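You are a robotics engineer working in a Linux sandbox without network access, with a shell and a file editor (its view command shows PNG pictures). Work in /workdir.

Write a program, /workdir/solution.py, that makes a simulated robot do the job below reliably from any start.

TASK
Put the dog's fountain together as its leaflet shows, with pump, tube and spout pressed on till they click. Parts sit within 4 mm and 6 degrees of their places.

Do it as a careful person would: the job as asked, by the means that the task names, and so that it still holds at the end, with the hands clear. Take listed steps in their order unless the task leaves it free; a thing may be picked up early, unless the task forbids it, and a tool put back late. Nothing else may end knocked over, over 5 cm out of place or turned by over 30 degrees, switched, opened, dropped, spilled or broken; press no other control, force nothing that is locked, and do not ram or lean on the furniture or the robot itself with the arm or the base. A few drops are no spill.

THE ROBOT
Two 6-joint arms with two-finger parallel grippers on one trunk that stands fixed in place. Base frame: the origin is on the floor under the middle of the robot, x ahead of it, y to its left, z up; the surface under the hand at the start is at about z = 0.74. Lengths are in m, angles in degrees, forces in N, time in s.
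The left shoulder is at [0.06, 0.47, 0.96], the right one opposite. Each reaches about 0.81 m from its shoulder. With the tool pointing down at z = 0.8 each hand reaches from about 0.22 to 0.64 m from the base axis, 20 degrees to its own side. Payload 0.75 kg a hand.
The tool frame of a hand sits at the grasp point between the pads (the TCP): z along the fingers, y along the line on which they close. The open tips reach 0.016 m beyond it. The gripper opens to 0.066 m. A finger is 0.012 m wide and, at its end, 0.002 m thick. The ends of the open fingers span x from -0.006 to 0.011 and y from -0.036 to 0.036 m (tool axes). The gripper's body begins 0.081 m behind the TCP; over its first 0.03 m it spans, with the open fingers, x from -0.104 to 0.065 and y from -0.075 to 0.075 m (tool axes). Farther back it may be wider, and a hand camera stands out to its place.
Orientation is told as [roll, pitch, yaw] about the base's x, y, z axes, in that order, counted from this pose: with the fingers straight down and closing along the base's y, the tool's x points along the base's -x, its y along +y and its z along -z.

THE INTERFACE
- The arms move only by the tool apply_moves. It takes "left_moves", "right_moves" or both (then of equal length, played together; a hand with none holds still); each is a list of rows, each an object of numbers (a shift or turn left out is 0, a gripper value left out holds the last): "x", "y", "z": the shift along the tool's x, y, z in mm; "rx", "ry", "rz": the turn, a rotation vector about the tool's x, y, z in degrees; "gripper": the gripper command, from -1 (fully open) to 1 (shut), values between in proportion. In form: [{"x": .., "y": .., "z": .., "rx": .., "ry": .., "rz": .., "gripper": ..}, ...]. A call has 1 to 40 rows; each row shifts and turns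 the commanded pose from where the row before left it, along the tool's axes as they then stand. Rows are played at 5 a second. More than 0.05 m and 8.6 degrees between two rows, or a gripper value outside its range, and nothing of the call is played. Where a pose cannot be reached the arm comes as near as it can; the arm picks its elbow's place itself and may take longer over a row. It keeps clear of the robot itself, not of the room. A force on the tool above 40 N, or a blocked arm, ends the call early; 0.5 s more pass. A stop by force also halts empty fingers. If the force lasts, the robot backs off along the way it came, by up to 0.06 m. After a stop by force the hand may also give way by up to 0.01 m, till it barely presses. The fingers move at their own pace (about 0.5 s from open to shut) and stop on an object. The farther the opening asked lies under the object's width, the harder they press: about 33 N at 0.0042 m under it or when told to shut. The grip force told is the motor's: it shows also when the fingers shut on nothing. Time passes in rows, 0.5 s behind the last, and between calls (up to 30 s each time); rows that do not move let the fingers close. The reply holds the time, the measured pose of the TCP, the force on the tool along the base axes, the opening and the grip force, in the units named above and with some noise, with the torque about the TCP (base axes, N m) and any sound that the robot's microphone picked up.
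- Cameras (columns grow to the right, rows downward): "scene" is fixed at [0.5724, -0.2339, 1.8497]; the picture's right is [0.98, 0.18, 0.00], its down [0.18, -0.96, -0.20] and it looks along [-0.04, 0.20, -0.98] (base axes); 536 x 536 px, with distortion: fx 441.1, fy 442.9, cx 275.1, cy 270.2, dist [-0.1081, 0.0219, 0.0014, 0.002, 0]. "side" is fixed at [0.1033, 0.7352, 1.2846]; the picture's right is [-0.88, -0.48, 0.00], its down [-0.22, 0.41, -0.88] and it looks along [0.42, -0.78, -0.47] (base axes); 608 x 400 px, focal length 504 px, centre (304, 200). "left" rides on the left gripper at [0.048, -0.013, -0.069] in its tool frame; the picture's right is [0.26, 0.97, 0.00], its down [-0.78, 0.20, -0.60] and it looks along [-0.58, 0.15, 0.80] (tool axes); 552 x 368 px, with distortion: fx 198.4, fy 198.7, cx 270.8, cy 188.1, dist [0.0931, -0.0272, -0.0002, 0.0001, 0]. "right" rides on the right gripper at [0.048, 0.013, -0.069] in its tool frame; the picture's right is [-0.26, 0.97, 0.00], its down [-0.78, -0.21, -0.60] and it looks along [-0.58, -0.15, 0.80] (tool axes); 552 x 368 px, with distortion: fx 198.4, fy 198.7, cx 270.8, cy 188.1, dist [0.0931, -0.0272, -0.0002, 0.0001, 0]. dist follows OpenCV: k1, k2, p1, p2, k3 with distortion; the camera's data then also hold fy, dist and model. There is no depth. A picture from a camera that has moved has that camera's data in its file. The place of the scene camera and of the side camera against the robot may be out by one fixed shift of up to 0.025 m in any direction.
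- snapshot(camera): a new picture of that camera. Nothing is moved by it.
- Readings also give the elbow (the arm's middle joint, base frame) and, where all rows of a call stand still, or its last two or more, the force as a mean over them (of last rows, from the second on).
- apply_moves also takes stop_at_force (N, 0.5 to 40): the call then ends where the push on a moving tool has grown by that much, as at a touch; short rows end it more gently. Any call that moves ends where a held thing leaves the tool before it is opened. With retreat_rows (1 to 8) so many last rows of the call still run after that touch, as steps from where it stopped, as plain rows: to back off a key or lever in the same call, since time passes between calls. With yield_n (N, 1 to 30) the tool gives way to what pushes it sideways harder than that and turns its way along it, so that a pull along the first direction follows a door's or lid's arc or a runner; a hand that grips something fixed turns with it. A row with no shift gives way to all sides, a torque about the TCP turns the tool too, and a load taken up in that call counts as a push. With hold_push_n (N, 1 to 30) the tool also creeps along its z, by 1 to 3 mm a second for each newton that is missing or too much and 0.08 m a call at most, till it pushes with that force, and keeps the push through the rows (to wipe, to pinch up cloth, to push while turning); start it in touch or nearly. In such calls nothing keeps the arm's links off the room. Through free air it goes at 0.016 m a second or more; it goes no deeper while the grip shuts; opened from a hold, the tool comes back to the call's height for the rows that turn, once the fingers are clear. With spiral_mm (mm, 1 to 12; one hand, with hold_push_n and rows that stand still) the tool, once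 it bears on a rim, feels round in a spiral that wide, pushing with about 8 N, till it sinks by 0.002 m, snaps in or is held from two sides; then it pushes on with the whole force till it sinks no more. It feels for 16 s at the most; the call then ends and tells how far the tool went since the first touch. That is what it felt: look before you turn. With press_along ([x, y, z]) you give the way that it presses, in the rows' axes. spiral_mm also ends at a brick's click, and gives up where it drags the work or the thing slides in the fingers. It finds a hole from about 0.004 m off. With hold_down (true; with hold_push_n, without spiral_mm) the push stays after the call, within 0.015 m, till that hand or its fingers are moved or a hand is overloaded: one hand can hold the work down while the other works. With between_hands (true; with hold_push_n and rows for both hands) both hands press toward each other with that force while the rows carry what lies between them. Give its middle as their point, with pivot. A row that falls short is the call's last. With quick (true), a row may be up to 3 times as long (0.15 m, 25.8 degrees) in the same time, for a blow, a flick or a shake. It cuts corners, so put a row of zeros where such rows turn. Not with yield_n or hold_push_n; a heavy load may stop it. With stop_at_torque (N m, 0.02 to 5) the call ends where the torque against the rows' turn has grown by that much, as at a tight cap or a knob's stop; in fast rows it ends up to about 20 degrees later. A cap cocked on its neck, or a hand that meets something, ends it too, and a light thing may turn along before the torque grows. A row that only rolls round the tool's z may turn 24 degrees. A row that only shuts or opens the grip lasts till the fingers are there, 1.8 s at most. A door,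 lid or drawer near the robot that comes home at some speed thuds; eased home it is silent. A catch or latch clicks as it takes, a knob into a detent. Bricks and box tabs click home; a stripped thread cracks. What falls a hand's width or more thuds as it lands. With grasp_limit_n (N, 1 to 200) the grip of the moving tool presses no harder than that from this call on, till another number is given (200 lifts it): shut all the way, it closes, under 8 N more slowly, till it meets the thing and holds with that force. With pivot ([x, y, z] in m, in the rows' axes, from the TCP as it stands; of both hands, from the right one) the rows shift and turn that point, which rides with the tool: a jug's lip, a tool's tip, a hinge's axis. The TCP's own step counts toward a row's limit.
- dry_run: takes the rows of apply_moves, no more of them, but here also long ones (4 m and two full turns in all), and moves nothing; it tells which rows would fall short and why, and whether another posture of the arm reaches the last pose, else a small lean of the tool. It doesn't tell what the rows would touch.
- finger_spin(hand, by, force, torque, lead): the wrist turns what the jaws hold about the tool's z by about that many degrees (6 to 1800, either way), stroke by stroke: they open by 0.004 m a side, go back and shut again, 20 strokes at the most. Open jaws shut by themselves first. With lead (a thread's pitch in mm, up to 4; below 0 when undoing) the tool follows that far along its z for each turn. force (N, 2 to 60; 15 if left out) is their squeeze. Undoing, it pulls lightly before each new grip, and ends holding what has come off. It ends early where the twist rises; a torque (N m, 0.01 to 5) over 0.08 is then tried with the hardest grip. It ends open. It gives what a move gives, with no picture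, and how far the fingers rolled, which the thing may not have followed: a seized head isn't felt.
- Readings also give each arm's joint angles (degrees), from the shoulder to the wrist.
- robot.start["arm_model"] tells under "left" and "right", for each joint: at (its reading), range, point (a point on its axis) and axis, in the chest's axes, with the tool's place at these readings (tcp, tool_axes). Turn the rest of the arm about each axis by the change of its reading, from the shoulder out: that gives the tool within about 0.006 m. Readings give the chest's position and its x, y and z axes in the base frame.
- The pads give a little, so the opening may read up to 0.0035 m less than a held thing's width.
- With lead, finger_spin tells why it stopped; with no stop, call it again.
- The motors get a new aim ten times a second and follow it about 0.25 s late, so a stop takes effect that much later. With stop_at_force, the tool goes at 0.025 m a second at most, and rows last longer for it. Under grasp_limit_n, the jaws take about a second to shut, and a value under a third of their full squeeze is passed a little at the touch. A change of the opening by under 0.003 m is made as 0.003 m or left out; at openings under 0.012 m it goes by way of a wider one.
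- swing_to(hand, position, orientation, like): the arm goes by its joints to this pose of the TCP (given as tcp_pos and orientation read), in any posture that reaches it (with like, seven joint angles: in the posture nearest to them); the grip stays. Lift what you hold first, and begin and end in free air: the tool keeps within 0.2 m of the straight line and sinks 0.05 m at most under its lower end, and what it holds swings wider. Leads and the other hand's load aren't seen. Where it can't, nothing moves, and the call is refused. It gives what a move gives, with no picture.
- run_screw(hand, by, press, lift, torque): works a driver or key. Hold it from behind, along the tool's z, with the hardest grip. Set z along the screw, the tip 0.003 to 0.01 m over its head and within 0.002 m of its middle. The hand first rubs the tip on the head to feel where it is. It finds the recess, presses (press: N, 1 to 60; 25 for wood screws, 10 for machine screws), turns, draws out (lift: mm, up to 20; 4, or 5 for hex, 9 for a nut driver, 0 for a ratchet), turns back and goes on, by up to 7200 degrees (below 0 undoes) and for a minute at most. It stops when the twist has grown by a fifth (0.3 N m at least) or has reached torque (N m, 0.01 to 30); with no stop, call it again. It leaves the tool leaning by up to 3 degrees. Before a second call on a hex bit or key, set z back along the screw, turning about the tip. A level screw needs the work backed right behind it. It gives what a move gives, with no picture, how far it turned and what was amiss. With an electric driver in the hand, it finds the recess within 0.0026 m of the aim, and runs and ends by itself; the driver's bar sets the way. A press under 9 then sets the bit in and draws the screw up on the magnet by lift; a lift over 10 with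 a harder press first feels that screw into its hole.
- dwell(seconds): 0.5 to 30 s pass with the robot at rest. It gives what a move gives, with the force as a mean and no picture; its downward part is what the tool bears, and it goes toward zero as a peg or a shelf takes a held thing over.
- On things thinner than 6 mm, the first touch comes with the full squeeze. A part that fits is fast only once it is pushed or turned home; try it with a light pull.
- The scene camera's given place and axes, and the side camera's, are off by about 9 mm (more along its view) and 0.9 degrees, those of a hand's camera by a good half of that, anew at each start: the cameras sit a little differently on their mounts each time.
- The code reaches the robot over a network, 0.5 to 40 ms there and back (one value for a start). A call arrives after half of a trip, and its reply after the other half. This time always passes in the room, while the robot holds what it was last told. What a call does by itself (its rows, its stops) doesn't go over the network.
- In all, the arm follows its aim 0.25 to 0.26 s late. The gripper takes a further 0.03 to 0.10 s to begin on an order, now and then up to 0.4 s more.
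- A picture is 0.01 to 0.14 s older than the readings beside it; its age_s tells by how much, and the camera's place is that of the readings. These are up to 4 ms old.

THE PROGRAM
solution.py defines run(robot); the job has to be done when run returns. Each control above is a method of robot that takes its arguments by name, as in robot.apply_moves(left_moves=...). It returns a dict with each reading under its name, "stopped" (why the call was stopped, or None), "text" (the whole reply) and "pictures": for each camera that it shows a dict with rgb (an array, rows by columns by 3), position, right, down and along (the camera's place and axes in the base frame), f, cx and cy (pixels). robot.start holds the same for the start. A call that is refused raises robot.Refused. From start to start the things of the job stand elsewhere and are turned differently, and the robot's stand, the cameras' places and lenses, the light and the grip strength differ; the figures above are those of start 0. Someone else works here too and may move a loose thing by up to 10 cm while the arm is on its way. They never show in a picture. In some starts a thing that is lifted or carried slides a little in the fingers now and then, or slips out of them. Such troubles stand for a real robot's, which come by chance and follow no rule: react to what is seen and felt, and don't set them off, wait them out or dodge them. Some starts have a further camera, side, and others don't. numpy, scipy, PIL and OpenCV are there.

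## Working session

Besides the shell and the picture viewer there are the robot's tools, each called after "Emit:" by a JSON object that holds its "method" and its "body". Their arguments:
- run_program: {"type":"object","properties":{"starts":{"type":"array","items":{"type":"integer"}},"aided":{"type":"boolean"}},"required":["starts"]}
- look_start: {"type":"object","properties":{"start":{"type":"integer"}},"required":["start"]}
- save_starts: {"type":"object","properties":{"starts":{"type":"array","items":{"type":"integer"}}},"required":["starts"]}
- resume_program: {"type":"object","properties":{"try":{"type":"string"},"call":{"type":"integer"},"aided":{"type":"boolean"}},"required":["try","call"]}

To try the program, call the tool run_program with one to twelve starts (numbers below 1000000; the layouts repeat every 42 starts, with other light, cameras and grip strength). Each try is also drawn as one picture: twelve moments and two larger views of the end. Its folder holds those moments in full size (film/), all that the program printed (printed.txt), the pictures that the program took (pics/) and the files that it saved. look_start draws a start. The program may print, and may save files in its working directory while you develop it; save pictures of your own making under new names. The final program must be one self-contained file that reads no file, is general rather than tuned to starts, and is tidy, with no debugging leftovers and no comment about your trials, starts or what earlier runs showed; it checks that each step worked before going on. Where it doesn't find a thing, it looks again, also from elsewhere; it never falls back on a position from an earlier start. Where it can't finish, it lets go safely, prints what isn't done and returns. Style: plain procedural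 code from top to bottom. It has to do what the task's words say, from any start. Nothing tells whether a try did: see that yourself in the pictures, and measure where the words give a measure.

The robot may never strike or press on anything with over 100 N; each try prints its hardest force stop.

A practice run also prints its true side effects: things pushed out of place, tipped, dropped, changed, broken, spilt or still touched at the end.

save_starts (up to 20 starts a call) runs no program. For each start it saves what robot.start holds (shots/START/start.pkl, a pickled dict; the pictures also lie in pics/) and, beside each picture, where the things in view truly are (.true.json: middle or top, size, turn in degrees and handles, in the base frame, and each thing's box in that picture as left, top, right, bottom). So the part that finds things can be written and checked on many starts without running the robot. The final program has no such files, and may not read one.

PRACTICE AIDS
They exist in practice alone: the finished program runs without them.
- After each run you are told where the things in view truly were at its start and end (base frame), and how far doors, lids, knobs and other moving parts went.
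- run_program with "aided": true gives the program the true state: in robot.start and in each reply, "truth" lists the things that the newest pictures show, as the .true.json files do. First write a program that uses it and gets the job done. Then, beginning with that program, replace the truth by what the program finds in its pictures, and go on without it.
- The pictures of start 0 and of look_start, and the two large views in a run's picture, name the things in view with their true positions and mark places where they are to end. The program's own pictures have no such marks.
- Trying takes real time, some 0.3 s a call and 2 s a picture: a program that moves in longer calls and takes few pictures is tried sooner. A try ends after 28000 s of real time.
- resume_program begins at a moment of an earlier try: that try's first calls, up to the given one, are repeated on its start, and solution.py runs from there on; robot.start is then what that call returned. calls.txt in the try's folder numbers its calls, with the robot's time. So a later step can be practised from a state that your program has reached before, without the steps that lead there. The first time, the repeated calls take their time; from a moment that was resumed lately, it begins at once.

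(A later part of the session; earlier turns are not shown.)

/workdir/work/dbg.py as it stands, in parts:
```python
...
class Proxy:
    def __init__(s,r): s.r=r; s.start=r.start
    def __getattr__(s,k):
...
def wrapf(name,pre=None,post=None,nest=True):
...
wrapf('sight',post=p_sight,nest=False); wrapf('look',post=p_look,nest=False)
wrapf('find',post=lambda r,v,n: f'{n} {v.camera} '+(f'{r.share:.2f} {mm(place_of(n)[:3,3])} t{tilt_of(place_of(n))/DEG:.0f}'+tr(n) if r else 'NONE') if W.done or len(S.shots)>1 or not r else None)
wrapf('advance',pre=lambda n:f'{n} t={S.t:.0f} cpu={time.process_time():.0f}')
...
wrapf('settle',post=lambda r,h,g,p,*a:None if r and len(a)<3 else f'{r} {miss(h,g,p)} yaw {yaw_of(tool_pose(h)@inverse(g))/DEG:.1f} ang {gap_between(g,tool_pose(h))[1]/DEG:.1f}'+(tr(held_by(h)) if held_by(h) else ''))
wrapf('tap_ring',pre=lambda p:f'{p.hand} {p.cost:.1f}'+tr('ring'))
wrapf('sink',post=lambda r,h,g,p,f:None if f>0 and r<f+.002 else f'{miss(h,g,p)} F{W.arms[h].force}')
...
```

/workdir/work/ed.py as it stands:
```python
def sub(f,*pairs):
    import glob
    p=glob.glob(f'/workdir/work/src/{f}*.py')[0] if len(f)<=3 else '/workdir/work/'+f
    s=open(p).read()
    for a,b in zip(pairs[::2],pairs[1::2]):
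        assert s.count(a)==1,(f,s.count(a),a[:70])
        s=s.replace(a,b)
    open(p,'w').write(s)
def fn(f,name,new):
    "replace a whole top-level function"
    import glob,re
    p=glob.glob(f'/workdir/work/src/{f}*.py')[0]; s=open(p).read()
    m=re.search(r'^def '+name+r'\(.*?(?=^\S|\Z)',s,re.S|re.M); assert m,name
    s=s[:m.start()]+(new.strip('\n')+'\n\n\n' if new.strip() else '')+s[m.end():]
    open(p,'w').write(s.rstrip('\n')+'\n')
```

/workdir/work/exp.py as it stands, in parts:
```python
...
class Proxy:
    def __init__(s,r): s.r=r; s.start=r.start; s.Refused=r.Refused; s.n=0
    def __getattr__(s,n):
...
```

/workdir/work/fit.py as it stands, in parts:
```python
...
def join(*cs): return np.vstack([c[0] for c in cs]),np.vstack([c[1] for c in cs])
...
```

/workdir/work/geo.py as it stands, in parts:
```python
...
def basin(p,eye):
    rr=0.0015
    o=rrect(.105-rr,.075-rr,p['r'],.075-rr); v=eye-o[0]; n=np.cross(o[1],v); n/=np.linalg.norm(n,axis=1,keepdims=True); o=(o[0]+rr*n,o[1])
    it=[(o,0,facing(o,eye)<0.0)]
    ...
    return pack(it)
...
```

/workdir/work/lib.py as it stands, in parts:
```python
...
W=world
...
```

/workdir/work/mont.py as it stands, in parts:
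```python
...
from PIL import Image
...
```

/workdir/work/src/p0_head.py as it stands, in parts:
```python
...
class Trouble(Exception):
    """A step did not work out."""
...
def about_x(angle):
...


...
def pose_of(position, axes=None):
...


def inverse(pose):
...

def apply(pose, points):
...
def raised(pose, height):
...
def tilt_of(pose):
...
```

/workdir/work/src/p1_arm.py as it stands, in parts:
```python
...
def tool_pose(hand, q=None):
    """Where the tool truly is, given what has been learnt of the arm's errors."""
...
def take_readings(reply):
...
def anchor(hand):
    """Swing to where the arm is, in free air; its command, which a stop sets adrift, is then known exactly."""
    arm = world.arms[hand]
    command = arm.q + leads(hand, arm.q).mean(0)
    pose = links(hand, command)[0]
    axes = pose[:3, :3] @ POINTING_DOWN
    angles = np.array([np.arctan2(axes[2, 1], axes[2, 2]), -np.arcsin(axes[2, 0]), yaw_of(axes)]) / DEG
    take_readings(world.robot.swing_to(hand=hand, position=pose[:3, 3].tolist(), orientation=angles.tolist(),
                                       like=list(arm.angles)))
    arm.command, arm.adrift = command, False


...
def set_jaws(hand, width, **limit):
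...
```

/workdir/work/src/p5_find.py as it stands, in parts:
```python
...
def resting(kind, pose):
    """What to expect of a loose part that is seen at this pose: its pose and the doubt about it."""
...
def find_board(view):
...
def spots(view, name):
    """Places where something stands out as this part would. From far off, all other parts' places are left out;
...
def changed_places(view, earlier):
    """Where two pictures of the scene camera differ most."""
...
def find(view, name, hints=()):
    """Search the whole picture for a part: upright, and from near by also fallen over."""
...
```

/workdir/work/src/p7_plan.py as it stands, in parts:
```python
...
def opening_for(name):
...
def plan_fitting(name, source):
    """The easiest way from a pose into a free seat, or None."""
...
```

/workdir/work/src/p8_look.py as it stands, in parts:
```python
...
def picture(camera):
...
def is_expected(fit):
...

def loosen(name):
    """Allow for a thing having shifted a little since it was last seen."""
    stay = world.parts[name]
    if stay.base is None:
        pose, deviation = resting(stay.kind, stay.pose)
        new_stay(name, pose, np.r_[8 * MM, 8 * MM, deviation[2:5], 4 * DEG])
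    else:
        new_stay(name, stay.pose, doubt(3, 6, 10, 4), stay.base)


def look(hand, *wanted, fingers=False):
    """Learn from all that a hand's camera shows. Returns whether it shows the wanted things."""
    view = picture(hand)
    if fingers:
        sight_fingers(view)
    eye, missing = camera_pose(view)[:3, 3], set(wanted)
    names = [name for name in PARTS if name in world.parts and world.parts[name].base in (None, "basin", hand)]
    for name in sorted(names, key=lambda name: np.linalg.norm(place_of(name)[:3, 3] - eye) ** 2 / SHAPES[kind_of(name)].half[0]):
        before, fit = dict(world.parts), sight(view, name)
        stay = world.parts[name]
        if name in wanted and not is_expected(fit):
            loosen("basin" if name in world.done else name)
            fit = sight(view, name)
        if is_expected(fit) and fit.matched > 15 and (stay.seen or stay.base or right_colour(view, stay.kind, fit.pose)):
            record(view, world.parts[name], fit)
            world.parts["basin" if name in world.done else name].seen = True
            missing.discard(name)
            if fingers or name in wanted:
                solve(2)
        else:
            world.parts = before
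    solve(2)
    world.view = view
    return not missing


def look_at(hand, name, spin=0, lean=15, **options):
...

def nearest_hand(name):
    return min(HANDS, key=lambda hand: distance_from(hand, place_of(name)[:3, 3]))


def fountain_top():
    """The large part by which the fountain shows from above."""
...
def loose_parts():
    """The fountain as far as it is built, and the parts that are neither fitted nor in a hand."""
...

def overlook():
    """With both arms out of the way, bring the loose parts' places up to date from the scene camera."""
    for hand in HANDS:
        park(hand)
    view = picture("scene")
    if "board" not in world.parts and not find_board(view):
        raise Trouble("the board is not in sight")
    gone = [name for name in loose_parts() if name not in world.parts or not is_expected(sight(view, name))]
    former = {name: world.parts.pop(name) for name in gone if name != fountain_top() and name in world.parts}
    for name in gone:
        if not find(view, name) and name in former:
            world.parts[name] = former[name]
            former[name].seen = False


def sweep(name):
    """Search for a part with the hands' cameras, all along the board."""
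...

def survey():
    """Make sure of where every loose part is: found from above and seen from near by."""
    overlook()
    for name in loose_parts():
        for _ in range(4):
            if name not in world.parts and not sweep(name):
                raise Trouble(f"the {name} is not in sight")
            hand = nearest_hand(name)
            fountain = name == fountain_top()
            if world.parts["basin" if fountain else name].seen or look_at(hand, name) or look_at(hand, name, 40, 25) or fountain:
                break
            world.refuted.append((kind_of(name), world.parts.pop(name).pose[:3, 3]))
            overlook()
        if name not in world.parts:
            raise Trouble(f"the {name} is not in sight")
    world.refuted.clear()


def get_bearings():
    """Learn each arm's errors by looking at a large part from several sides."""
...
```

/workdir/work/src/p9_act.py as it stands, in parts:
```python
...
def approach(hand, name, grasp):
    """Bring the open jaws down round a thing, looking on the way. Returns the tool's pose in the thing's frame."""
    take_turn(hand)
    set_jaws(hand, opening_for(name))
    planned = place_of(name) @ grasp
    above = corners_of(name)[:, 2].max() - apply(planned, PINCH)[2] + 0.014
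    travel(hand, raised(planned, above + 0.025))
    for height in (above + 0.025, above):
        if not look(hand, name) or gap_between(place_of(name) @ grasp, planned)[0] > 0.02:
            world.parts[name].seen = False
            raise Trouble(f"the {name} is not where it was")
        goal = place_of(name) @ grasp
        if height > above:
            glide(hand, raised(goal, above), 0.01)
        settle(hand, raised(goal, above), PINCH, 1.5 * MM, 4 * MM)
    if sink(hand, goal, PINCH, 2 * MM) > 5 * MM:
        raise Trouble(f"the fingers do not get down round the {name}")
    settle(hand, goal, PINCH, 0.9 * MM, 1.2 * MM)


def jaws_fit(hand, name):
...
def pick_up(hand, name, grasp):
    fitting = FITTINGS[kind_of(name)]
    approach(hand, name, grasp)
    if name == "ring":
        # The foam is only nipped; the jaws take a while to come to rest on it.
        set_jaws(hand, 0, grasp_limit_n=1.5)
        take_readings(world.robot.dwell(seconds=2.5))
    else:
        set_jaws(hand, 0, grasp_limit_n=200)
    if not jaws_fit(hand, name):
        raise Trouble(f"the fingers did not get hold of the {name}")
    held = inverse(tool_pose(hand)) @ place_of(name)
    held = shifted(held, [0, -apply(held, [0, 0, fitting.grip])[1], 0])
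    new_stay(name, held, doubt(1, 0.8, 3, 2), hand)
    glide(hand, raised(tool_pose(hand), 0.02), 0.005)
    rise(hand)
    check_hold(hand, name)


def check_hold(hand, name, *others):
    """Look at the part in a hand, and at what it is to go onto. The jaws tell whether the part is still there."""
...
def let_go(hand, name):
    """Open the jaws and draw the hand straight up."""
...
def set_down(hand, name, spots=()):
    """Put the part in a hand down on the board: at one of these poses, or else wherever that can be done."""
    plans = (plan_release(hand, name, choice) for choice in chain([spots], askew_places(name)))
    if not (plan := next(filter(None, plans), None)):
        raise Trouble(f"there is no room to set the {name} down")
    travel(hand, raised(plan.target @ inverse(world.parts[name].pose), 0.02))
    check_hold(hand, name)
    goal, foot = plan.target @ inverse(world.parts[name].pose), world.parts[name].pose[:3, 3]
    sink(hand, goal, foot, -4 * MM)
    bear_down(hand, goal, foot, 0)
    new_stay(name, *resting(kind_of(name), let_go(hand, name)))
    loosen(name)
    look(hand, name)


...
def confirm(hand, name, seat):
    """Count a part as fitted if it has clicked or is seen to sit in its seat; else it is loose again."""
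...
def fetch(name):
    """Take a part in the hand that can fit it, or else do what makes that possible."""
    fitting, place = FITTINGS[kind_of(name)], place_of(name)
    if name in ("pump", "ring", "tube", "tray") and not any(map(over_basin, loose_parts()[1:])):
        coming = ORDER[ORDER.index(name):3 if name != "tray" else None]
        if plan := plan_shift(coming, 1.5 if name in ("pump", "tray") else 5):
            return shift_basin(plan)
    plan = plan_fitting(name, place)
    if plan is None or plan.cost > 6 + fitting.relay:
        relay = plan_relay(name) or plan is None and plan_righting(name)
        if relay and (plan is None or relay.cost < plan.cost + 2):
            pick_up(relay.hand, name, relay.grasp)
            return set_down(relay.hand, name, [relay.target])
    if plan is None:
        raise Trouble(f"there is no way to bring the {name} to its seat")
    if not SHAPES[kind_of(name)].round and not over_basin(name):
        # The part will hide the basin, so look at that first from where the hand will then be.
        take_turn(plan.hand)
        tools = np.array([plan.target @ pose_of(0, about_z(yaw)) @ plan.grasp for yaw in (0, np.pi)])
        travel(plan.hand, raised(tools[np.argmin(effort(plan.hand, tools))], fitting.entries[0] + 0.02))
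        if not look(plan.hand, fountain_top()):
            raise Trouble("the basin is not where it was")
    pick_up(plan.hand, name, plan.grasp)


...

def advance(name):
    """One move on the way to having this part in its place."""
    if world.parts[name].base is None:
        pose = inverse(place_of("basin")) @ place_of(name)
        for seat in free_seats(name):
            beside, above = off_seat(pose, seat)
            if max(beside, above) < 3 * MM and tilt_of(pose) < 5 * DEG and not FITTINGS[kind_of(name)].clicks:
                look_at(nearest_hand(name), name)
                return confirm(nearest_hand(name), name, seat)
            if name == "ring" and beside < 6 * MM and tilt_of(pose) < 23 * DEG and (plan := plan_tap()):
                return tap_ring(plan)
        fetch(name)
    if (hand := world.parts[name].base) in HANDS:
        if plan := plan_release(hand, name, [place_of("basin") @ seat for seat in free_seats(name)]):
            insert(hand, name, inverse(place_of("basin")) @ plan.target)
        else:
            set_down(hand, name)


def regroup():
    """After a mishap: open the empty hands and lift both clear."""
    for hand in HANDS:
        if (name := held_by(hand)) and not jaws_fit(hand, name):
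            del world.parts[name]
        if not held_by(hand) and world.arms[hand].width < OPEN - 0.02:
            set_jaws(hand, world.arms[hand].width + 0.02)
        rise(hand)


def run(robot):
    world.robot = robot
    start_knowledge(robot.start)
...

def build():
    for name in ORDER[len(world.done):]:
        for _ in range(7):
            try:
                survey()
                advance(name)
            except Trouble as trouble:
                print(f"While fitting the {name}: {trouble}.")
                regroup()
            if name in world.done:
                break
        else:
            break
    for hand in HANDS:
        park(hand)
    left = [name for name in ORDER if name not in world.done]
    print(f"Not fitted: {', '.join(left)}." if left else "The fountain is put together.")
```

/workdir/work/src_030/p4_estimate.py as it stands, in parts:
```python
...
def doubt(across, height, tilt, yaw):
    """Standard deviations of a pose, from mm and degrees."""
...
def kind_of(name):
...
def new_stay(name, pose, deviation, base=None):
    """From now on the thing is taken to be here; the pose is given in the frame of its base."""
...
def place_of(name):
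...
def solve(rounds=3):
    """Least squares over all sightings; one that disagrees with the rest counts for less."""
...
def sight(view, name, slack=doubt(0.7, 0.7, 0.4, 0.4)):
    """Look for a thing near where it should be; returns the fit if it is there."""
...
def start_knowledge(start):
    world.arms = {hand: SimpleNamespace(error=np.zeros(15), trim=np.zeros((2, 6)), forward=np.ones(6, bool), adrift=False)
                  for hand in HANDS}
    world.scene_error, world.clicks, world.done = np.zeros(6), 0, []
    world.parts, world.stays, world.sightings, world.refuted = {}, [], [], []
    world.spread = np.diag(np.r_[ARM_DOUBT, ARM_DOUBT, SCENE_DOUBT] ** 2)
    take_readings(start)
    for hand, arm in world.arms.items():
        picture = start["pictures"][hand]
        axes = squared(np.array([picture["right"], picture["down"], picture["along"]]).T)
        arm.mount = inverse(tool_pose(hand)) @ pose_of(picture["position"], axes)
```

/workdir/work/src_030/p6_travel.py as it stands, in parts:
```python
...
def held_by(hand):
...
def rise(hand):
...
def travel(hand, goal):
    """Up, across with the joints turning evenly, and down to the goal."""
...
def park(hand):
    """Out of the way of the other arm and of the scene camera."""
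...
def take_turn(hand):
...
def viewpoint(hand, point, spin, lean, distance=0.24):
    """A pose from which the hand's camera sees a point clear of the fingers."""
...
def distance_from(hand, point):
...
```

```bash
cd /workdir/work; cat tlost.py tfind.py brief.py show.py tplan.py; nproc; free -g; ls ../runs | tail -20; ls ../runs/030_start3 | head -40
```

```text
# tlost.py RUN ck name idx... : run find on recorded pictures
from lib import *
run,ck,name=sys.argv[1:4]; D=pickle.load(open(f'/workdir/runs/{run}/data.pkl','rb')); P=pickle.load(open(f'/workdir/runs/{run}/plays.pkl','rb'))
ims=[];lab=[]
for i in eval(sys.argv[4]):
    vars(W).update(pickle.load(open(f'/workdir/runs/{run}/ck_{ck}.pkl','rb'))); d=D[i]
    for n in ORDER[len(W.done):ORDER.index(name)]: W.done.append(n); new_stay(n,FITTINGS[kind_of(n)].seats[0],doubt(1,1,1,1),'basin')
    W.parts.pop(name,None)
    for h in HANDS:
        r=[p for p in P if p['h']==h and p['n']<d['n']]; W.arms[h].q=r[-1]['q1']; W.arms[h].width=d.get('w',{}).get(h,.066)
    v=view_from(d['cam'],d['pic']); t0=time.time(); T=[t for t in d['truth'] if true_pose(t)[0]==kind_of(name)]
    if d['cam']=='scene':
        prev=[e for e in D[:i] if e['cam']=='scene'][-1]; print('  changed',np.round(np.array(changed_places(v,view_from('scene',prev['pic'])))*1000).tolist())
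    f=find(v,name)
    print(i,d['cam'],f'{time.time()-t0:.0f}s',f and f"{f.share:.2f}/{f.matched:.0f} {apply(place_of(name),[0,0,SHAPES[kind_of(name)].height/2])*1000} t{tilt_of(place_of(name))/DEG:.0f}",[(t['centre'],t['tilt']) for t in T],flush=True)
    ims.append(draw(v,[(shown_edges(v,name,f.pose),f.pose,None)] if f else [],2)); lab.append(str(i))
sheet(ims,'a.png',4,lab,(345,230))
from d23 import *
from mont import truth
import collections
shares=collections.defaultdict(list)
for n in eval(sys.argv[1]):
    s=load(n); start_knowledge(s); t0=time.time()
    if len(sys.argv)>2: v=view_from('scene',s['pictures']['scene'])
    else: v=view_of(data(n)[0])
    T=[true_pose(t) for t in truth(n)]
    f=find_board(v); res={'board':f}
    for name in PARTS: res[name]=find(v,name) if f else None
    off=np.median([place_of(nm)[:2,3]-[P for k,P in T if k==nm][0][:2,3] for nm in res if res[nm] and nm in [k for k,_ in T]],axis=0)
    txt=''
    for nm,f in res.items():
        C=[P for k,P in T if k==kind_of(nm)]
        if not f: txt+=f' {nm[:4]}:'+('MISS' if C else '-'); continue
        e=min([np.linalg.norm(place_of(nm)[:2,3]-off-P[:2,3]) for P in C] or [9])*1000
        y=abs(wrap(yaw_of(place_of(nm))-yaw_of(C[0]),np.pi))/DEG if C and not SHAPES[kind_of(nm)].round else 0
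        if e>12 or y>3: txt+=f' {nm[:4]}:BAD({f.share:.2f},{e:.0f},{y:.0f},t{tilt_of(place_of(nm))/DEG:.0f})'
        else: shares[kind_of(nm)].append(float(round(f.share,2)))
    print(n,f'{time.time()-t0:.0f}s',txt)
for k,v in shares.items(): print(k,len(v),sorted(v)[:7],np.median(v))
# brief.py RUN [lines] : one-line-per-event digest of the logs
import sys,glob,re
for f in sorted(glob.glob(f'/workdir/runs/{sys.argv[1]}*/log.txt'),key=lambda s:int(s.split('start')[1].split('/')[0])):
    L=open(f).read().splitlines(); ev=[]; cur=''
    for l in L:
        if re.search(r'>>|MISSING|settle False|\*\* heard: (?!snap)|Error|Traceback',l) or '!!' in l and 'row 1 ' not in l: ev.append(re.sub(r'\s+',' ',l)[:170])
    seq=' '.join((re.search(r'(shift_basin|set_down|insert) (l|r)\w+ (\w+)?',l) or [0,'','',''])[1][:2]+':'+(re.search(r'(shift_basin|set_down|insert) (l|r)\w+ (\w+)?',l)[3] or '')[:3] for l in L if re.search(r'(shift_basin|set_down|insert) (l|r)',l))
    print('==',f.split('/')[3],L[-1].strip(),'|',seq.replace('in:',''))
    for e in ev[:int(sys.argv[2]) if len(sys.argv)>2 else 8]: print('   ',e)
# usage: show.py RUN:idx,idx RUN:idx ... [cols] [zoom=1] ; draws the fits of logged pictures into a.png
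from lib import *
def show(items,cols=3,size=(460,306),crop=None,fits=True):
    ims=[];lab=[]
    for run,idx in items:
        D=pickle.load(open(glob.glob(f'/workdir/runs/{run}')[0]+'/data.pkl','rb'))
        for i in idx:
            d=D[i]; W.arms={h:SimpleNamespace(q=np.zeros(6),width=d.get('w',{}).get(h,.066),mount=d.get('mount',np.eye(4)),error=np.zeros(15)) for h in HANDS}
            v=view_from(d['cam'] if 'mount' in d else 'scene',d['pic'])
            im=draw(v,[(f[5],f[1],None) for f in d['fits']] if fits else [],2)
            if crop: im=im[2*crop[1]:2*crop[3],2*crop[0]:2*crop[2]]
            ims.append(im); lab.append(f"{run[-7:]} #{i} {d.get('tag','')}")
    sheet(ims,'/workdir/work/a.png',cols,lab,size)
if __name__=='__main__':
    items=[(a.split(':')[0],eval('['+a.split(':')[1]+']')) for a in sys.argv[1:] if ':' in a]
    kw=eval('dict('+','.join(a for a in sys.argv[1:] if '=' in a)+')'); show(items,**kw)
from d23 import *
from mont import truth
def setup(n):
    s=load(n); start_knowledge(s); k2=0
    T=[true_pose(t) for t in truth(n)]
    v=view_from('scene',s['pictures']['scene']); find_board(v)
    for k,P in T:
        if k and k!='board':
            if k=='filter': k=('first filter','second filter')[k2]; k2+=1
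            new_stay(k,P,doubt(1,1,1,1))
    missing=[p for p in PARTS if p not in W.parts]
    for m in missing: new_stay(m,pose_of([.34,{'ring':-.2,'cap':-.28,'tube':-.12,'pump':.1}.get(m,.2),.75]),doubt(1,1,1,1))
    new_stay('peg',place_of('tube'),doubt(1,1,1,1))
    return missing
def lean_of(g): return np.arctan2(-g[2,0],-g[2,2])/DEG
for n in eval(sys.argv[1]):
    t0=time.time(); m=setup(n); txt=f'{n}{"?" if m else ""} B{(place_of("basin")[:2,3]*100).round().astype(int).tolist()}'
    for name in ORDER:
        if name in ('pump','tray'):
            names=ORDER[:3] if name=='pump' else ORDER[3:]
            for _ in range(2):
                p=plan_shift(names,1.5)
                if not p: break
                a=gap_between(p.target,place_of('basin'))[1]/DEG
                W.parts['basin'].pose=p.target; txt+=f' >{p.hand[0]}{(p.target[:2,3]*100).round().astype(int).tolist()}r{a:.0f}'
        p=plan_fitting(name,place_of(name))
        if not p or p.cost>6+FITTINGS[kind_of(name)].relay:
            r=plan_relay(name)
            if r and (not p or r.cost<p.cost+2):
                txt+=f' RELAY{r.hand[0]}{lean_of(r.grasp):.0f}'; W.parts[name].pose=r.target; p=plan_fitting(name,r.target)
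        if not p: txt+=f' {name[:2]}:FAIL'; new_stay(name,FITTINGS[kind_of(name)].seats[0],doubt(1,1,1,1),'basin'); continue
        txt+=f' {name[:2]}:{p.hand[0]}{lean_of(p.grasp):.0f}/{p.cost:.0f}'
        new_stay(name,inverse(place_of("basin"))@p.target,doubt(1,1,1,1),"basin"); W.done.append(name)
    print(txt,f'{time.time()-t0:.0f}s',flush=True)
2
               total        used        free      shared  buff/cache   available
Mem:               3           0           3           0           0           3
Swap:              0           0           0
025_start5
026_start10
026_start5
027_start13
027_start5
028_start1
028_start11
028_start12
028_start3
028_start5
028_start8
029_start1
029_start11
029_start5
030_start1
030_start11
030_start2
030_start3
030_start5
030_start8
calls.txt
ck_126.pkl
ck_175.pkl
ck_197.pkl
ck_217.pkl
ck_24.pkl
ck_63.pkl
ck_87.pkl
data.pkl
film
film.png
log.txt
pics
plays.pkl
printed.txt
solution.py
```

```bash
cd /workdir/work; time python3 tlost.py 030_start3 217 ring "[49,50,51,52,56,57,58,62,63,64]" 2>&1 | tail -30
```

```text
  changed [[480.0, 96.0], [592.0, 156.0], [566.0, 340.0], [486.0, -58.0]]
49 scene 0s None [([0.48, 0.075, 0.785], 54)]
50 left 8s None [([0.48, 0.075, 0.785], 54)]
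51 left 13s None [([0.48, 0.075, 0.785], 54)]
52 left 8s 0.87/37 [489.2  74.2 771. ] t54 [([0.48, 0.075, 0.785], 54)]
56 left 8s None [([0.48, 0.075, 0.785], 54)]
57 left 13s None [([0.48, 0.075, 0.785], 54)]
58 left 7s 0.85/35 [489.2  74.1 770.3] t54 [([0.48, 0.075, 0.785], 54)]
62 left 10s None [([0.48, 0.075, 0.785], 54)]
63 left 12s None [([0.48, 0.075, 0.785], 54)]
64 left 7s 0.83/35 [487.8  74.9 771.9] t53 [([0.48, 0.075, 0.785], 54)]
real	1m27.742s
user	2m26.712s
sys	0m3.383s
```

View /workdir/work/a.png

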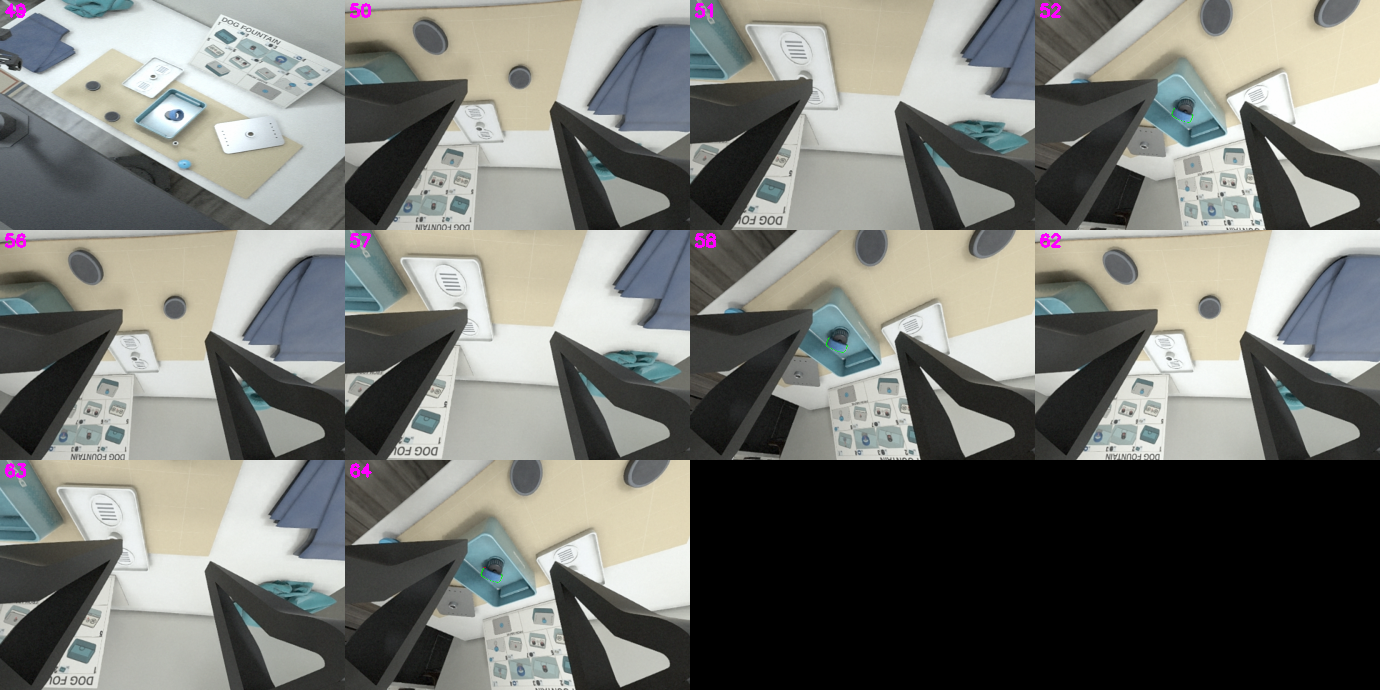

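```bash
cd /workdir/work; cat d23.py | head -20; export OMP_NUM_THREADS=1 OPENBLAS_NUM_THREADS=1; (time python3 tfind.py N23) > o1.txt 2>&1 & (python3 tfind.py "[7,16,22]" s > o2.txt 2>&1); wait; cat o1.txt o2.txt
```

```text
from lib import *
from mont import load
N23=[1,2,6,7,9,13,16,17,19,22,27,28]
def data(n): return pickle.load(open(f'/workdir/runs/023_start{n}/data.pkl','rb'))
def view_of(s):
    for h in HANDS: W.arms[h].q=s['q'][h].copy(); W.arms[h].width=s['w'][h]
    return view_from(s['cam'],s['pic'])
1 7s 
2 7s 
6 7s 
7 7s 
9 9s 
13 8s 
16 10s 
17 8s 
19 7s 
22 8s  cap:BAD(0.64,383,0,t0)
27 8s 
28 9s 
board 12 [0.66, 0.67, 0.68, 0.71, 0.72, 0.72, 0.75] 0.735
basin 12 [0.64, 0.65, 0.67, 0.7, 0.71, 0.72, 0.73] 0.725
tray 12 [0.69, 0.76, 0.79, 0.8, 0.8, 0.81, 0.81] 0.81
plate 12 [0.8, 0.85, 0.86, 0.87, 0.87, 0.89, 0.89] 0.89
ring 12 [0.61, 0.8, 0.85, 0.86, 0.89, 0.89, 0.89] 0.89
cap 11 [0.87, 0.88, 0.88, 0.89, 0.89, 0.89, 0.89] 0.89
filter 24 [0.59, 0.6, 0.6, 0.62, 0.63, 0.64, 0.65] 0.655
pump 12 [0.65, 0.66, 0.66, 0.68, 0.73, 0.75, 0.75] 0.75
tube 12 [0.57, 0.59, 0.59, 0.65, 0.65, 0.67, 0.68] 0.675

real	1m34.794s
user	1m33.931s
sys	0m0.757s
7 7s 
16 9s  plat:MISS pump:MISS
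22 7s  ring:MISS cap:BAD(0.65,383,0,t0)
board 3 [0.59, 0.69, 0.8] 0.69
basin 3 [0.73, 0.76, 0.76] 0.76
tray 3 [0.59, 0.69, 0.81] 0.69
plate 2 [0.8, 0.93] 0.865
ring 2 [0.57, 0.86] 0.715
cap 2 [0.86, 0.88] 0.87
filter 6 [0.64, 0.67, 0.68, 0.7, 0.7, 0.71] 0.69
pump 2 [0.68, 0.76] 0.72
tube 3 [0.68, 0.73, 0.74] 0.73
```

```bash
cd /workdir/work; cat > e.py <<'EOF'
from ed import *
fn('p8','nearest_hand','''
def onlooker(place):
    """The hand that can best look at a place."""
    return min(HANDS, key=lambda hand: distance_from(hand, place) + (held_by(hand) in FLOORS))
''')
fn('p8','overlook','''
def overlook():
    """With both arms out of the way, bring the loose parts' places up to date from the scene camera."""
    for hand in HANDS:
        park(hand)
    view = picture("scene")
    if "board" not in world.parts and not find_board(view):
        raise Trouble("the board is not in sight")
    gone = [name for name in loose_parts() if name not in world.parts or not is_expected(sight(view, name))]
    former = {name: world.parts.pop(name) for name in gone if name != fountain_top() and name in world.parts}
    for name in gone:
        if not find(view, name) and name in former:
            world.parts[name] = former[name]
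            former[name].seen = False
    return view
''')
fn('p8','sweep','''
def sweep(name, overview):
    """Search for a part with the hands' cameras: at the likely places, then all along the board."""
    places = changed_places(overview, world.overview)[:2] if world.overview else []
    places += [place_of("basin")[:2, 3]] if "basin" in world.parts else []
    places += list(spots(overview, name))[:3]
    places += [apply(place_of("board"), [x, y, 0])[:2] for y in (0.3, 0.1, -0.1, -0.3) for x in (-0.08, 0.08)]
    world.sweeps += 1
    for place in places:
        hand = onlooker(place)
        take_turn(hand)
        travel(hand, viewpoint(hand, np.r_[place, BOARD_TOP], (-40, 0, 40)[world.sweeps % 3], 10, 0.26))
        if find(picture(hand), name, [place]):
            return
    raise Trouble(f"the {name} is not in sight")


def verify(name):
    """Whether a part has been seen from near by where it is taken to be, or can be seen there now."""
    if name not in world.parts:
        return False
    hand = onlooker(place_of(name)[:3, 3])
    return resting_stay(name).seen or look_at(hand, name) or look_at(hand, name, 40, 25)
''')
fn('p8','survey','''
def survey():
    """Make sure of where the loose parts are: found from above and seen from near by."""
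    view = overlook()
    world.refuted.clear()
    for name in [fountain_top()] if any(map(held_by, HANDS)) else loose_parts():
        for _ in range(5):
            if verify(name):
                break
            if name in world.parts and name != fountain_top():
                world.refuted.append((kind_of(name), world.parts.pop(name).pose[:3, 3]))
            if name == fountain_top() or not find(view, name):
                sweep(name, view)
        else:
            raise Trouble(f"the {name} is not in sight")
    world.refuted.clear()
    world.overview = view
''')
sub('p8','''def loosen(name):
    """Allow for a thing having shifted a little since it was last seen."""
    stay = world.parts[name]
    if stay.base is None:
        pose, deviation = resting(stay.kind, stay.pose)
        new_stay(name, pose,''','''def resting_stay(name):
    """The stay that changes when this part is moved: a fitted part goes with the basin."""
    return world.parts["basin" if name in world.done else name]


def loosen(stay):
    """Allow for a thing having shifted a little since it was last seen."""
    if stay.base is None:
        pose, deviation = resting(stay.kind, stay.pose)
        new_stay(stay.name, pose,''',
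'''        new_stay(name, stay.pose, doubt(3, 6, 10, 4), stay.base)''','''        new_stay(stay.name, stay.pose, doubt(3, 6, 10, 4), stay.base)''',
'''loosen("basin" if name in world.done else name)''','''loosen(resting_stay(name))''',
'''            world.parts["basin" if name in world.done else name].seen = True''','''            resting_stay(name).seen = True''',
'''    solve(2)
    world.view = view
    return not missing''','''    solve(2)
    for name in missing:
        resting_stay(name).seen = False
    return not missing''',
'''    overlook()
    for hand in HANDS:
        large''','''    overlook()
    for hand in HANDS:
        large''')
sub('p4','''    world.scene_error, world.clicks, world.done = np.zeros(6), 0, []''','''    world.scene_error, world.overview, world.sweeps, world.clicks, world.done = np.zeros(6), None, 0, 0, []''',
'''forward=np.ones(6, bool), adrift=False)''','''forward=np.ones(6, bool), adrift=True)''',
'''        arm.mount = inverse(tool_pose(hand))''','''        arm.command, arm.mount = arm.q, inverse(tool_pose(hand))''')
sub('p1','''    take_readings(world.robot.swing_to(hand=hand, position=pose[:3, 3].tolist(), orientation=angles.tolist(),
                                       like=list(arm.angles)))
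    arm.command, arm.adrift = command, False''','''    arm.adrift = False
    take_readings(world.robot.swing_to(hand=hand, position=pose[:3, 3].tolist(), orientation=angles.tolist(),
                                       like=list(arm.angles)))
    arm.command = command''')
sub('p9','''    new_stay(name, *resting(kind_of(name), let_go(hand, name)))
    loosen(name)
''','''    loosen(new_stay(name, *resting(kind_of(name), let_go(hand, name))))
''',
'''    travel(hand, raised(plan.target @ inverse(world.parts[name].pose), 0.02))
    check_hold(hand, name)
''','''    travel(hand, raised(plan.target @ inverse(world.parts[name].pose), 0.03))
    look(hand, name)
''',
'''                look_at(nearest_hand(name), name)
                return confirm(nearest_hand(name), name, seat)''','''                look_at(hand := onlooker(place_of(name)[:3, 3]), name)
                return confirm(hand, name, seat)''',
'''def advance(name):
    """One move on the way to having this part in its place."""
''','''def advance(name):
    """One move on the way to having this part in its place."""
    if "peg" not in world.parts:
        get_bearings()
    survey()
''',
'''    plan = plan_fitting(name, place)
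    if plan is None or''','''    plan = plan_fitting(name, place)
    if plan is None and name == "tube" and tilt_of(place) > 80 * DEG:
        # Either end of a tube that has fallen over may go up.
        new_stay(name, place @ pose_of([0, 0, SHAPES[name].height], about_x(np.pi)), doubt(2, 2, 3, 2)).seen = True
        plan = plan_fitting(name, place_of(name))
    if plan is None or''')
fn('p9','regroup','''
def regroup():
    """After a mishap: lift both hands clear, and put down a part that has slid out of its grasp."""
    for hand, arm in world.arms.items():
        if (name := held_by(hand)) and arm.width < 1.5 * MM:
            del world.parts[name]
        if not held_by(hand) and arm.width < OPEN - 0.002:
            set_jaws(hand, arm.width + 0.018)
        rise(hand)
        if (name := held_by(hand)) and not jaws_fit(hand, name):
            set_down(hand, name)
''')
fn('p9','run','''
def attempt(step, *arguments):
    try:
        step(*arguments)
    except (Trouble, world.robot.Refused) as trouble:
        print(f"Trouble: {trouble}.")
        return False
    return True
''')
fn('p9','build','''
def build():
    for name in ORDER[len(world.done):]:
        for _ in range(8):
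            if name not in world.done and not attempt(advance, name):
                attempt(regroup)
        if name not in world.done:
            break
    for hand in HANDS:
        if (name := held_by(hand)) and not attempt(set_down, hand, name):
            attempt(set_jaws, hand, OPEN)
        attempt(park, hand)
    left = [name for name in ORDER if name not in world.done]
    print(f"Not fitted: {', '.join(left)}." if left else "The fountain is put together.")


def run(robot):
    world.robot = robot
    start_knowledge(robot.start)
    build()
''')
sub('dbg.py','''def __init__(s,r): s.r=r; s.start=r.start''','''def __init__(s,r): s.r=r; s.start=r.start; s.Refused=r.Refused''',
'''post=lambda r,v,n: f'{n}''','''post=lambda r,v,n,h=(): f'{n}''',
'''wrapf('tap_ring\'''','''wrapf('sweep',pre=lambda n,v:n); wrapf('regroup',pre=lambda:[round(W.arms[h].width*1000,1) for h in HANDS])
wrapf('tap_ring\'''')
EOF
python3 e.py && python3 -c "import lib" && grep -n "nearest_hand\|world.view" src/* ; python3 -m pyflakes --version
```

```text
python3.13: No module named pyflakes
```

```bash
cd /workdir/work; cat > e.py <<'EOF'
from ed import *
fn('p9','regroup','''
def regroup():
    """After a mishap: lift both hands clear, and put down a part that has slid out of its grasp."""
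    for hand, arm in world.arms.items():
        if (name := held_by(hand)) and arm.width < 1.5 * MM:
            del world.parts[name]
        if not held_by(hand) and arm.width < 0.01:
            set_jaws(hand, opening_for("basin"))
        rise(hand)
        if not (name := held_by(hand)):
            set_jaws(hand, OPEN)
        elif not jaws_fit(hand, name):
            set_down(hand, name)
''')
sub('p9','''    if not jaws_fit(hand, name):
        raise Trouble(f"the fingers did not get hold of the {name}")''','''    if not jaws_fit(hand, name):
        set_jaws(hand, opening_for(name))
        world.parts[name].seen = False
        raise Trouble(f"the fingers did not get hold of the {name}")''',
'''            world.parts[name].seen = False
            raise Trouble(f"the {name} is not where it was")''','''            world.parts[name].seen = False
            raise Trouble(f"the {name} is not where it was")''')
EOF
python3 e.py && python3 -c "import lib"
```

```text
(no output)
```

Emit:
{"method": "run_program", "body": {"starts": [3,8,0,4], "aided": true}}

```text
start 3: the program ran to its end; ended at 565 s after 474 calls; force stops 0; side effects: none; picture: runs/031_start3/film.png
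truly, at the start (base frame, m): fountain basin middle [0.471, 0.09, 0.787], turned -176.0 degrees; foam ring middle [0.358, -0.219, 0.761], turned 164.0 degrees; filter tray middle [0.586, 0.273, 0.762], turned -175.0 degrees; carbon filter middle [0.413, 0.405, 0.757], turned -120.0 degrees; carbon filter middle [0.336, 0.241, 0.757], turned -88.0 degrees; drinking plate middle [0.566, -0.172, 0.762], turned 143.0 degrees; water pump middle [0.502, 0.396, 0.77], turned -150.0 degrees; riser tube middle [0.368, -0.012, 0.788], turned -89.0 degrees; spout cap middle [0.313, -0.097, 0.763], turned 52.0 degrees; beige work board middle [0.466, 0.075, 0.749], turned -89.0 degrees; folded blue shorts middle [0.462, 0.745, 0.764], turned -89.0 degrees; folded grey shorts middle [0.454, 0.742, 0.748], turned -91.0 degrees
truly, at the end (base frame, m): fountain basin middle [0.338, 0.096, 0.787], turned -174.0 degrees; foam ring middle [0.339, 0.096, 0.772], turned -154.0 degrees; filter tray middle [0.338, 0.096, 0.808], turned -175.0 degrees; carbon filter middle [0.395, 0.101, 0.807], turned -155.0 degrees; carbon filter middle [0.283, 0.09, 0.807], turned -93.0 degrees; drinking plate middle [0.339, 0.098, 0.83], turned -174.0 degrees; water pump middle [0.338, 0.096, 0.776], turned 170.0 degrees; riser tube middle [0.338, 0.096, 0.824], turned -21.0 degrees; spout cap middle [0.338, 0.096, 0.864], turned 62.0 degrees; folded blue shorts middle [0.462, 0.745, 0.764], turned -89.0 degrees; folded grey shorts middle [0.454, 0.742, 0.748], turned -91.0 degrees
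Trouble: the pump is not where it was.
The fountain is put together.

start 8: the program ran to its end; ended at 593 s after 492 calls; force stops 0; side effects: none; picture: runs/031_start8/film.png
truly, at the start (base frame, m): fountain basin middle [0.554, -0.013, 0.787], turned -10.0 degrees; foam ring middle [0.378, 0.075, 0.761], turned 28.0 degrees; filter tray middle [0.574, 0.325, 0.762], turned 76.0 degrees; carbon filter middle [0.357, 0.346, 0.757], turned -128.0 degrees; carbon filter middle [0.435, 0.195, 0.757], turned 71.0 degrees; drinking plate middle [0.531, -0.323, 0.762], turned 89.0 degrees; water pump middle [0.43, 0.342, 0.77], turned 1.0 degrees; riser tube middle [0.377, -0.097, 0.788], turned -89.0 degrees; spout cap middle [0.39, -0.168, 0.763], turned 136.0 degrees; beige work board middle [0.476, -0.01, 0.749], turned -89.0 degrees
truly, at the end (base frame, m): fountain basin middle [0.366, 0.027, 0.787], turned 2.0 degrees; foam ring middle [0.367, 0.026, 0.772], turned 40.0 degrees; filter tray middle [0.366, 0.026, 0.808], turned 1.0 degrees; carbon filter middle [0.31, 0.024, 0.807], turned -154.0 degrees; carbon filter middle [0.422, 0.026, 0.807], turned 74.0 degrees; drinking plate middle [0.366, 0.028, 0.83], turned -178.0 degrees; water pump middle [0.366, 0.027, 0.776], turned -26.0 degrees; riser tube middle [0.366, 0.027, 0.824], turned -59.0 degrees; spout cap middle [0.366, 0.027, 0.864], turned 156.0 degrees; folded blue shorts middle [0.412, 0.745, 0.764], turned -89.0 degrees; folded grey shorts middle [0.404, 0.742, 0.748], turned -91.0 degrees
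truly, parts that move: laundry light switch turns from -7 (shut) to 7 (open) degrees: 7 at the start, 7 to 7 on the way, 7 at the end
Trouble: the cap does not go in.
The fountain is put together.

start 0: the program ran to its end; ended at 565 s after 469 calls; force stops 0; side effects: none; picture: runs/031_start0/film.png
truly, at the start (base frame, m): fountain basin middle [0.563, -0.058, 0.787], turned -107.0 degrees; foam ring middle [0.33, -0.198, 0.761], turned 147.0 degrees; filter tray middle [0.608, 0.203, 0.762], turned 133.0 degrees; carbon filter middle [0.443, 0.308, 0.757], turned -114.0 degrees; carbon filter middle [0.383, 0.138, 0.757], turned -155.0 degrees; drinking plate middle [0.609, -0.341, 0.762], turned -114.0 degrees; water pump middle [0.388, 0.044, 0.77], turned -92.0 degrees; riser tube middle [0.381, -0.131, 0.788], turned -92.0 degrees; spout cap middle [0.435, -0.269, 0.763], turned 14.0 degrees; beige work board middle [0.484, -0.05, 0.749], turned -92.0 degrees
truly, at the end (base frame, m): fountain basin middle [0.418, -0.006, 0.787], turned -139.0 degrees; foam ring middle [0.417, -0.007, 0.772], turned 119.0 degrees; filter tray middle [0.419, -0.007, 0.808], turned 41.0 degrees; carbon filter middle [0.462, 0.028, 0.807], turned -103.0 degrees; carbon filter middle [0.377, -0.044, 0.807], turned 156.0 degrees; drinking plate middle [0.419, -0.006, 0.83], turned -139.0 degrees; water pump middle [0.418, -0.006, 0.776], turned -122.0 degrees; riser tube middle [0.418, -0.006, 0.824], turned -73.0 degrees; spout cap middle [0.418, -0.006, 0.864], turned 36.0 degrees; folded blue shorts middle [0.462, 0.645, 0.764], turned -89.0 degrees; folded grey shorts middle [0.454, 0.642, 0.748], turned -91.0 degrees
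truly, parts that move: laundry light switch turns from -7 (shut) to 7 (open) degrees: 7 at the start, 7 to 7 on the way, 7 at the end
Trouble: the ring does not sit right.
Trouble: the left arm stopped in row 4 (left hand): the held thing left the tool; the commanded pose is now the measured one.
The fountain is put together.

start 4: the program ran to its end; ended at 686 s after 566 calls; force stops 0; side effects: none; picture: runs/031_start4/film.png
truly, at the start (base frame, m): fountain basin middle [0.558, -0.011, 0.787], turned 78.0 degrees; foam ring middle [0.342, -0.011, 0.761], turned -55.0 degrees; filter tray middle [0.596, 0.277, 0.762], turned 163.0 degrees; carbon filter middle [0.443, 0.321, 0.757], turned 97.0 degrees; carbon filter middle [0.379, 0.129, 0.757], turned -6.0 degrees; drinking plate middle [0.558, -0.301, 0.762], turned -117.0 degrees; water pump middle [0.464, 0.151, 0.77], turned -68.0 degrees; riser tube middle [0.37, -0.095, 0.788], turned -93.0 degrees; spout cap middle [0.314, -0.196, 0.763], turned 55.0 degrees; beige work board middle [0.474, -0.015, 0.749], turned -93.0 degrees
truly, at the end (base frame, m): fountain basin middle [0.448, -0.027, 0.787], turned 93.0 degrees; foam ring middle [0.448, -0.027, 0.772], turned -55.0 degrees; filter tray middle [0.449, -0.028, 0.808], turned 93.0 degrees; carbon filter middle [0.446, 0.027, 0.807], turned 60.0 degrees; carbon filter middle [0.568, 0.26, 0.757], turned 16.0 degrees; drinking plate middle [0.555, -0.31, 0.762], turned -114.0 degrees; water pump middle [0.448, -0.027, 0.776], turned -76.0 degrees; riser tube middle [0.448, -0.027, 0.824], turned -63.0 degrees; spout cap middle [0.315, -0.196, 0.763], turned 55.0 degrees; folded blue shorts middle [0.462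, 0.745, 0.764], turned -89.0 degrees; folded grey shorts middle [0.454, 0.742, 0.748], turned -91.0 degrees
Trouble: the fingers do not get down round the second filter.
Trouble: the fingers do not get down round the second filter.
Not fitted: second filter, plate, cap.
```

```bash
cd /workdir/work; python3 brief.py 031 12; grep -n "advance" ../runs/031_start4/log.txt
```

```text
== 031_start0 469 end t=565 real=833 cpu=42 | sh: pum rin tub sh: tra fir sec pla cap
     126 >> Trouble: the ring does not sit right.
     235 !! stopped in row 4 (left hand): the held thing left the tool; the comman w 0.0 0.0347 t=302.2 T[606. 207. 762.] t0
     235 >> Trouble: the left arm stopped in row 4 (left hand): the held thing left the tool; the commanded pose is now the measured one.
     384 look #73 r MISSING | in[-0.1 -0.6 21.8] t0.1 T[1.2 2.9] z130 t1 y13
     386 look #74 r MISSING | in[-0.1 -0.6 21.8] t0.2 T[-0.2 2.8] z115 t1 y13
     398 settle False [-0.2 -0.4 -1.2] yaw -0.0 ang 0.4 T[-1.5 1.3] z113 t1 y13
     469 >> The fountain is put together.
== 031_start3 474 end t=565 real=901 cpu=40 | pum se:rin rin tub sh: tra fir sec pla cap
     32 look #12 l MISSING tr
     32 >> Trouble: the pump is not where it was.
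     290 settle False [ 0.5 -1. 0.4] yaw 0.0 ang 0.3 T[1.1 0.9] z117 t0 y0
     346 settle False [ 0.2 -0.3 -0.5] yaw 0.1 ang 0.4 T[-57.3 -0. ] z58 t0
     474 >> The fountain is put together.
== 031_start4 566 end t=686 real=1025 cpu=66 | sh: se:pum pum rin tub sh: tra fir se:sec se:sec se:sec se:sec se:sec se:sec
     203 settle False [-0.5 -0.8 0.7] yaw -0.2 ang 0.2 T[-1.3 1.8] z53 t0
     336 >> Trouble: the fingers do not get down round the second filter.
     351 >> Trouble: the fingers do not get down round the second filter.
     566 >> Not fitted: second filter, plate, cap.
== 031_start8 492 end t=593 real=930 cpu=43 | sh: pum rin tub sh: tra fir sec pla cap cap
     33 look #13 l MISSING ba tr
     35 look #14 l MISSING ba tr
     63 look #18 l MISSING basi:0.84/80/26[ -3.8 -33.4 0.4] basi:0.53/52/28[ -3.4 -31.8 0.8] ri pl T[515. 54. 787.] t0
     462 >> Trouble: the cap does not go in.
     492 >> The fountain is put together.
1:   0 advance pump t=0 cpu=0
16:  49 advance pump t=88 cpu=15
28:  87 advance pump t=135 cpu=22
41: 128 advance ring t=180 cpu=24
53: 160 advance tube t=218 cpu=27
66: 216 advance tray t=278 cpu=29
72: 242 advance tray t=306 cpu=31
86: 286 advance first filter t=356 cpu=34
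98: 322 advance second filter t=395 cpu=36
105: 339 advance second filter t=420 cpu=40
112: 354 advance second filter t=440 cpu=43
122: 395 advance second filter t=486 cpu=48
132: 430 advance second filter t=528 cpu=52
142: 462 advance second filter t=566 cpu=56
152: 494 advance second filter t=603 cpu=60
162: 532 advance second filter t=644 cpu=63
```

```bash
cd /workdir/work; sed -n 98,135p ../runs/031_start4/log.txt | cut -c1-190; python3 show.py 031_start4:0 031_start4:66,67,68,69,70 cols=3
```

```text
 322 advance second filter t=395 cpu=36
 325   pick_up left second filter lean -0 at [381.7 130.7 750.3]
 329     look #61 l ok  tr ba seco:0.84/67/0[ 0.1  0.1 -0. ] T[54.  -1.8] z50 t0 T[379. 129. 757.] t0
 332     look #62 l ok  seco:0.87/70/0[ 0.2  0.2 -0.1] T[54.  -1.8] z50 t0 T[379. 129. 757.] t0
 336     sink [ 0.5 -1.1  7. ] F[-9.  10.5 13.6]
 336 >> Trouble: the fingers do not get down round the second filter.
 336 regroup [65.9, 35.3]
 339 advance second filter t=420 cpu=40
 341   pick_up left second filter lean -0 at [381.8 130.8 750.3]
 345     look #64 l ok  tr ba seco:0.84/67/0[ 0.1  0.1 -0.3] T[54.  -0.8] z50 t0 T[379. 129. 757.] t0
 347     look #65 l ok  seco:0.88/70/0[-0.2 -0.  -0.1] T[54.  -0.8] z50 t0 T[379. 129. 757.] t0
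 351     sink [ 0.3 -1.   5.4] F[-9.4 12.2 16.4]
 351 >> Trouble: the fingers do not get down round the second filter.
 351 regroup [65.9, 65.9]
 354 advance second filter t=440 cpu=43
 356   pick_up left second filter lean -0 at [381.7 130.9 750.3]
 360     look #67 l ok  tr ba seco:0.85/68/0[ 0.2  0.1 -0. ] T[54.  -0.8] z50 t0 T[379. 129. 757.] t0
 362     look #68 l ok  seco:0.84/68/0[ 0.2  0.1 -0.2] T[54.  -0.8] z50 t0 T[379. 129. 757.] t0
 380     look #69 l ok  seco:0.86/57/0[ 0.1 -0.1 -0.2] tr ba pl | in[-0.9  0.4 12.8] t2.5 T[54.  -1.8] z50 t0 T[387. 118. 905.] t3
 380   pick_up w=50.0
 380   set_down left second filter [474. 168. 750.]
 383     look #70 l ok  seco:0.90/58/0[ 0.1 -0.  -0.1] | in[-0.9  0.4 12.8] t0.6 T[54.  -1.8] z50 t0 T[472. 163. 786.] t1
 391     sink [ 2.3 -2.4  0. ] F[-11.6   9.   13.7]
 395     look #71 l ok  seco:0.87/69/0[ 0.1 -0.  -0.5] T[54.  -1.8] z50 t0 T[473. 163. 757.] t0
 395 advance second filter t=486 cpu=48
 398   pick_up left second filter lean -0 at [476.1 165.7 750. ]
 402     look #73 l ok  seco:0.86/68/0[-0.1 -0.  -0.3] T[54.  -1.8] z50 t0 T[473. 163. 757.] t0
 405     look #74 l ok  seco:0.87/70/0[ 0.1 -0.2 -0.3] T[54.  -1.8] z50 t0 T[473. 163. 757.] t0
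 415     look #75 l ok  seco:0.88/59/0[ 0.2 -0.  -0.3] tr fi | in[-0.4  0.  14.4] t1.5 T[54.  -1.8] z50 t0 T[482. 161. 904.] t2
 415   pick_up w=50.0
 415   set_down left second filter [538. 168. 750.]
 418     look #76 l ok  seco:0.85/57/0[ 0.1 -0.  -0.1] | in[-0.4  0.  14.4] t0.2 T[54.  -1.8] z50 t0 T[533. 166. 786.] t0
 426     sink [ 2.  -1.6 -0.2] F[-9.7  7.4  9.7]
 430     look #77 l ok  seco:0.86/69/0[-0.  -0.  -0.1] T[54.  -1.8] z50 t0 T[537. 164. 757.] t0
 430 advance second filter t=528 cpu=52
 433   pick_up left second filter lean -0 at [539.6 166.8 750. ]
 437     look #79 l ok  seco:0.87/70/0[ 0.1  0.  -0.3] T[54.  -1.8] z50 t0 T[537. 164. 757.] t0
 443     look #80 l ok  seco:0.89/71/0[ 0.  -0.1 -0. ] T[54.  -1.8] z50 t0 T[537. 164. 757.] t0
```

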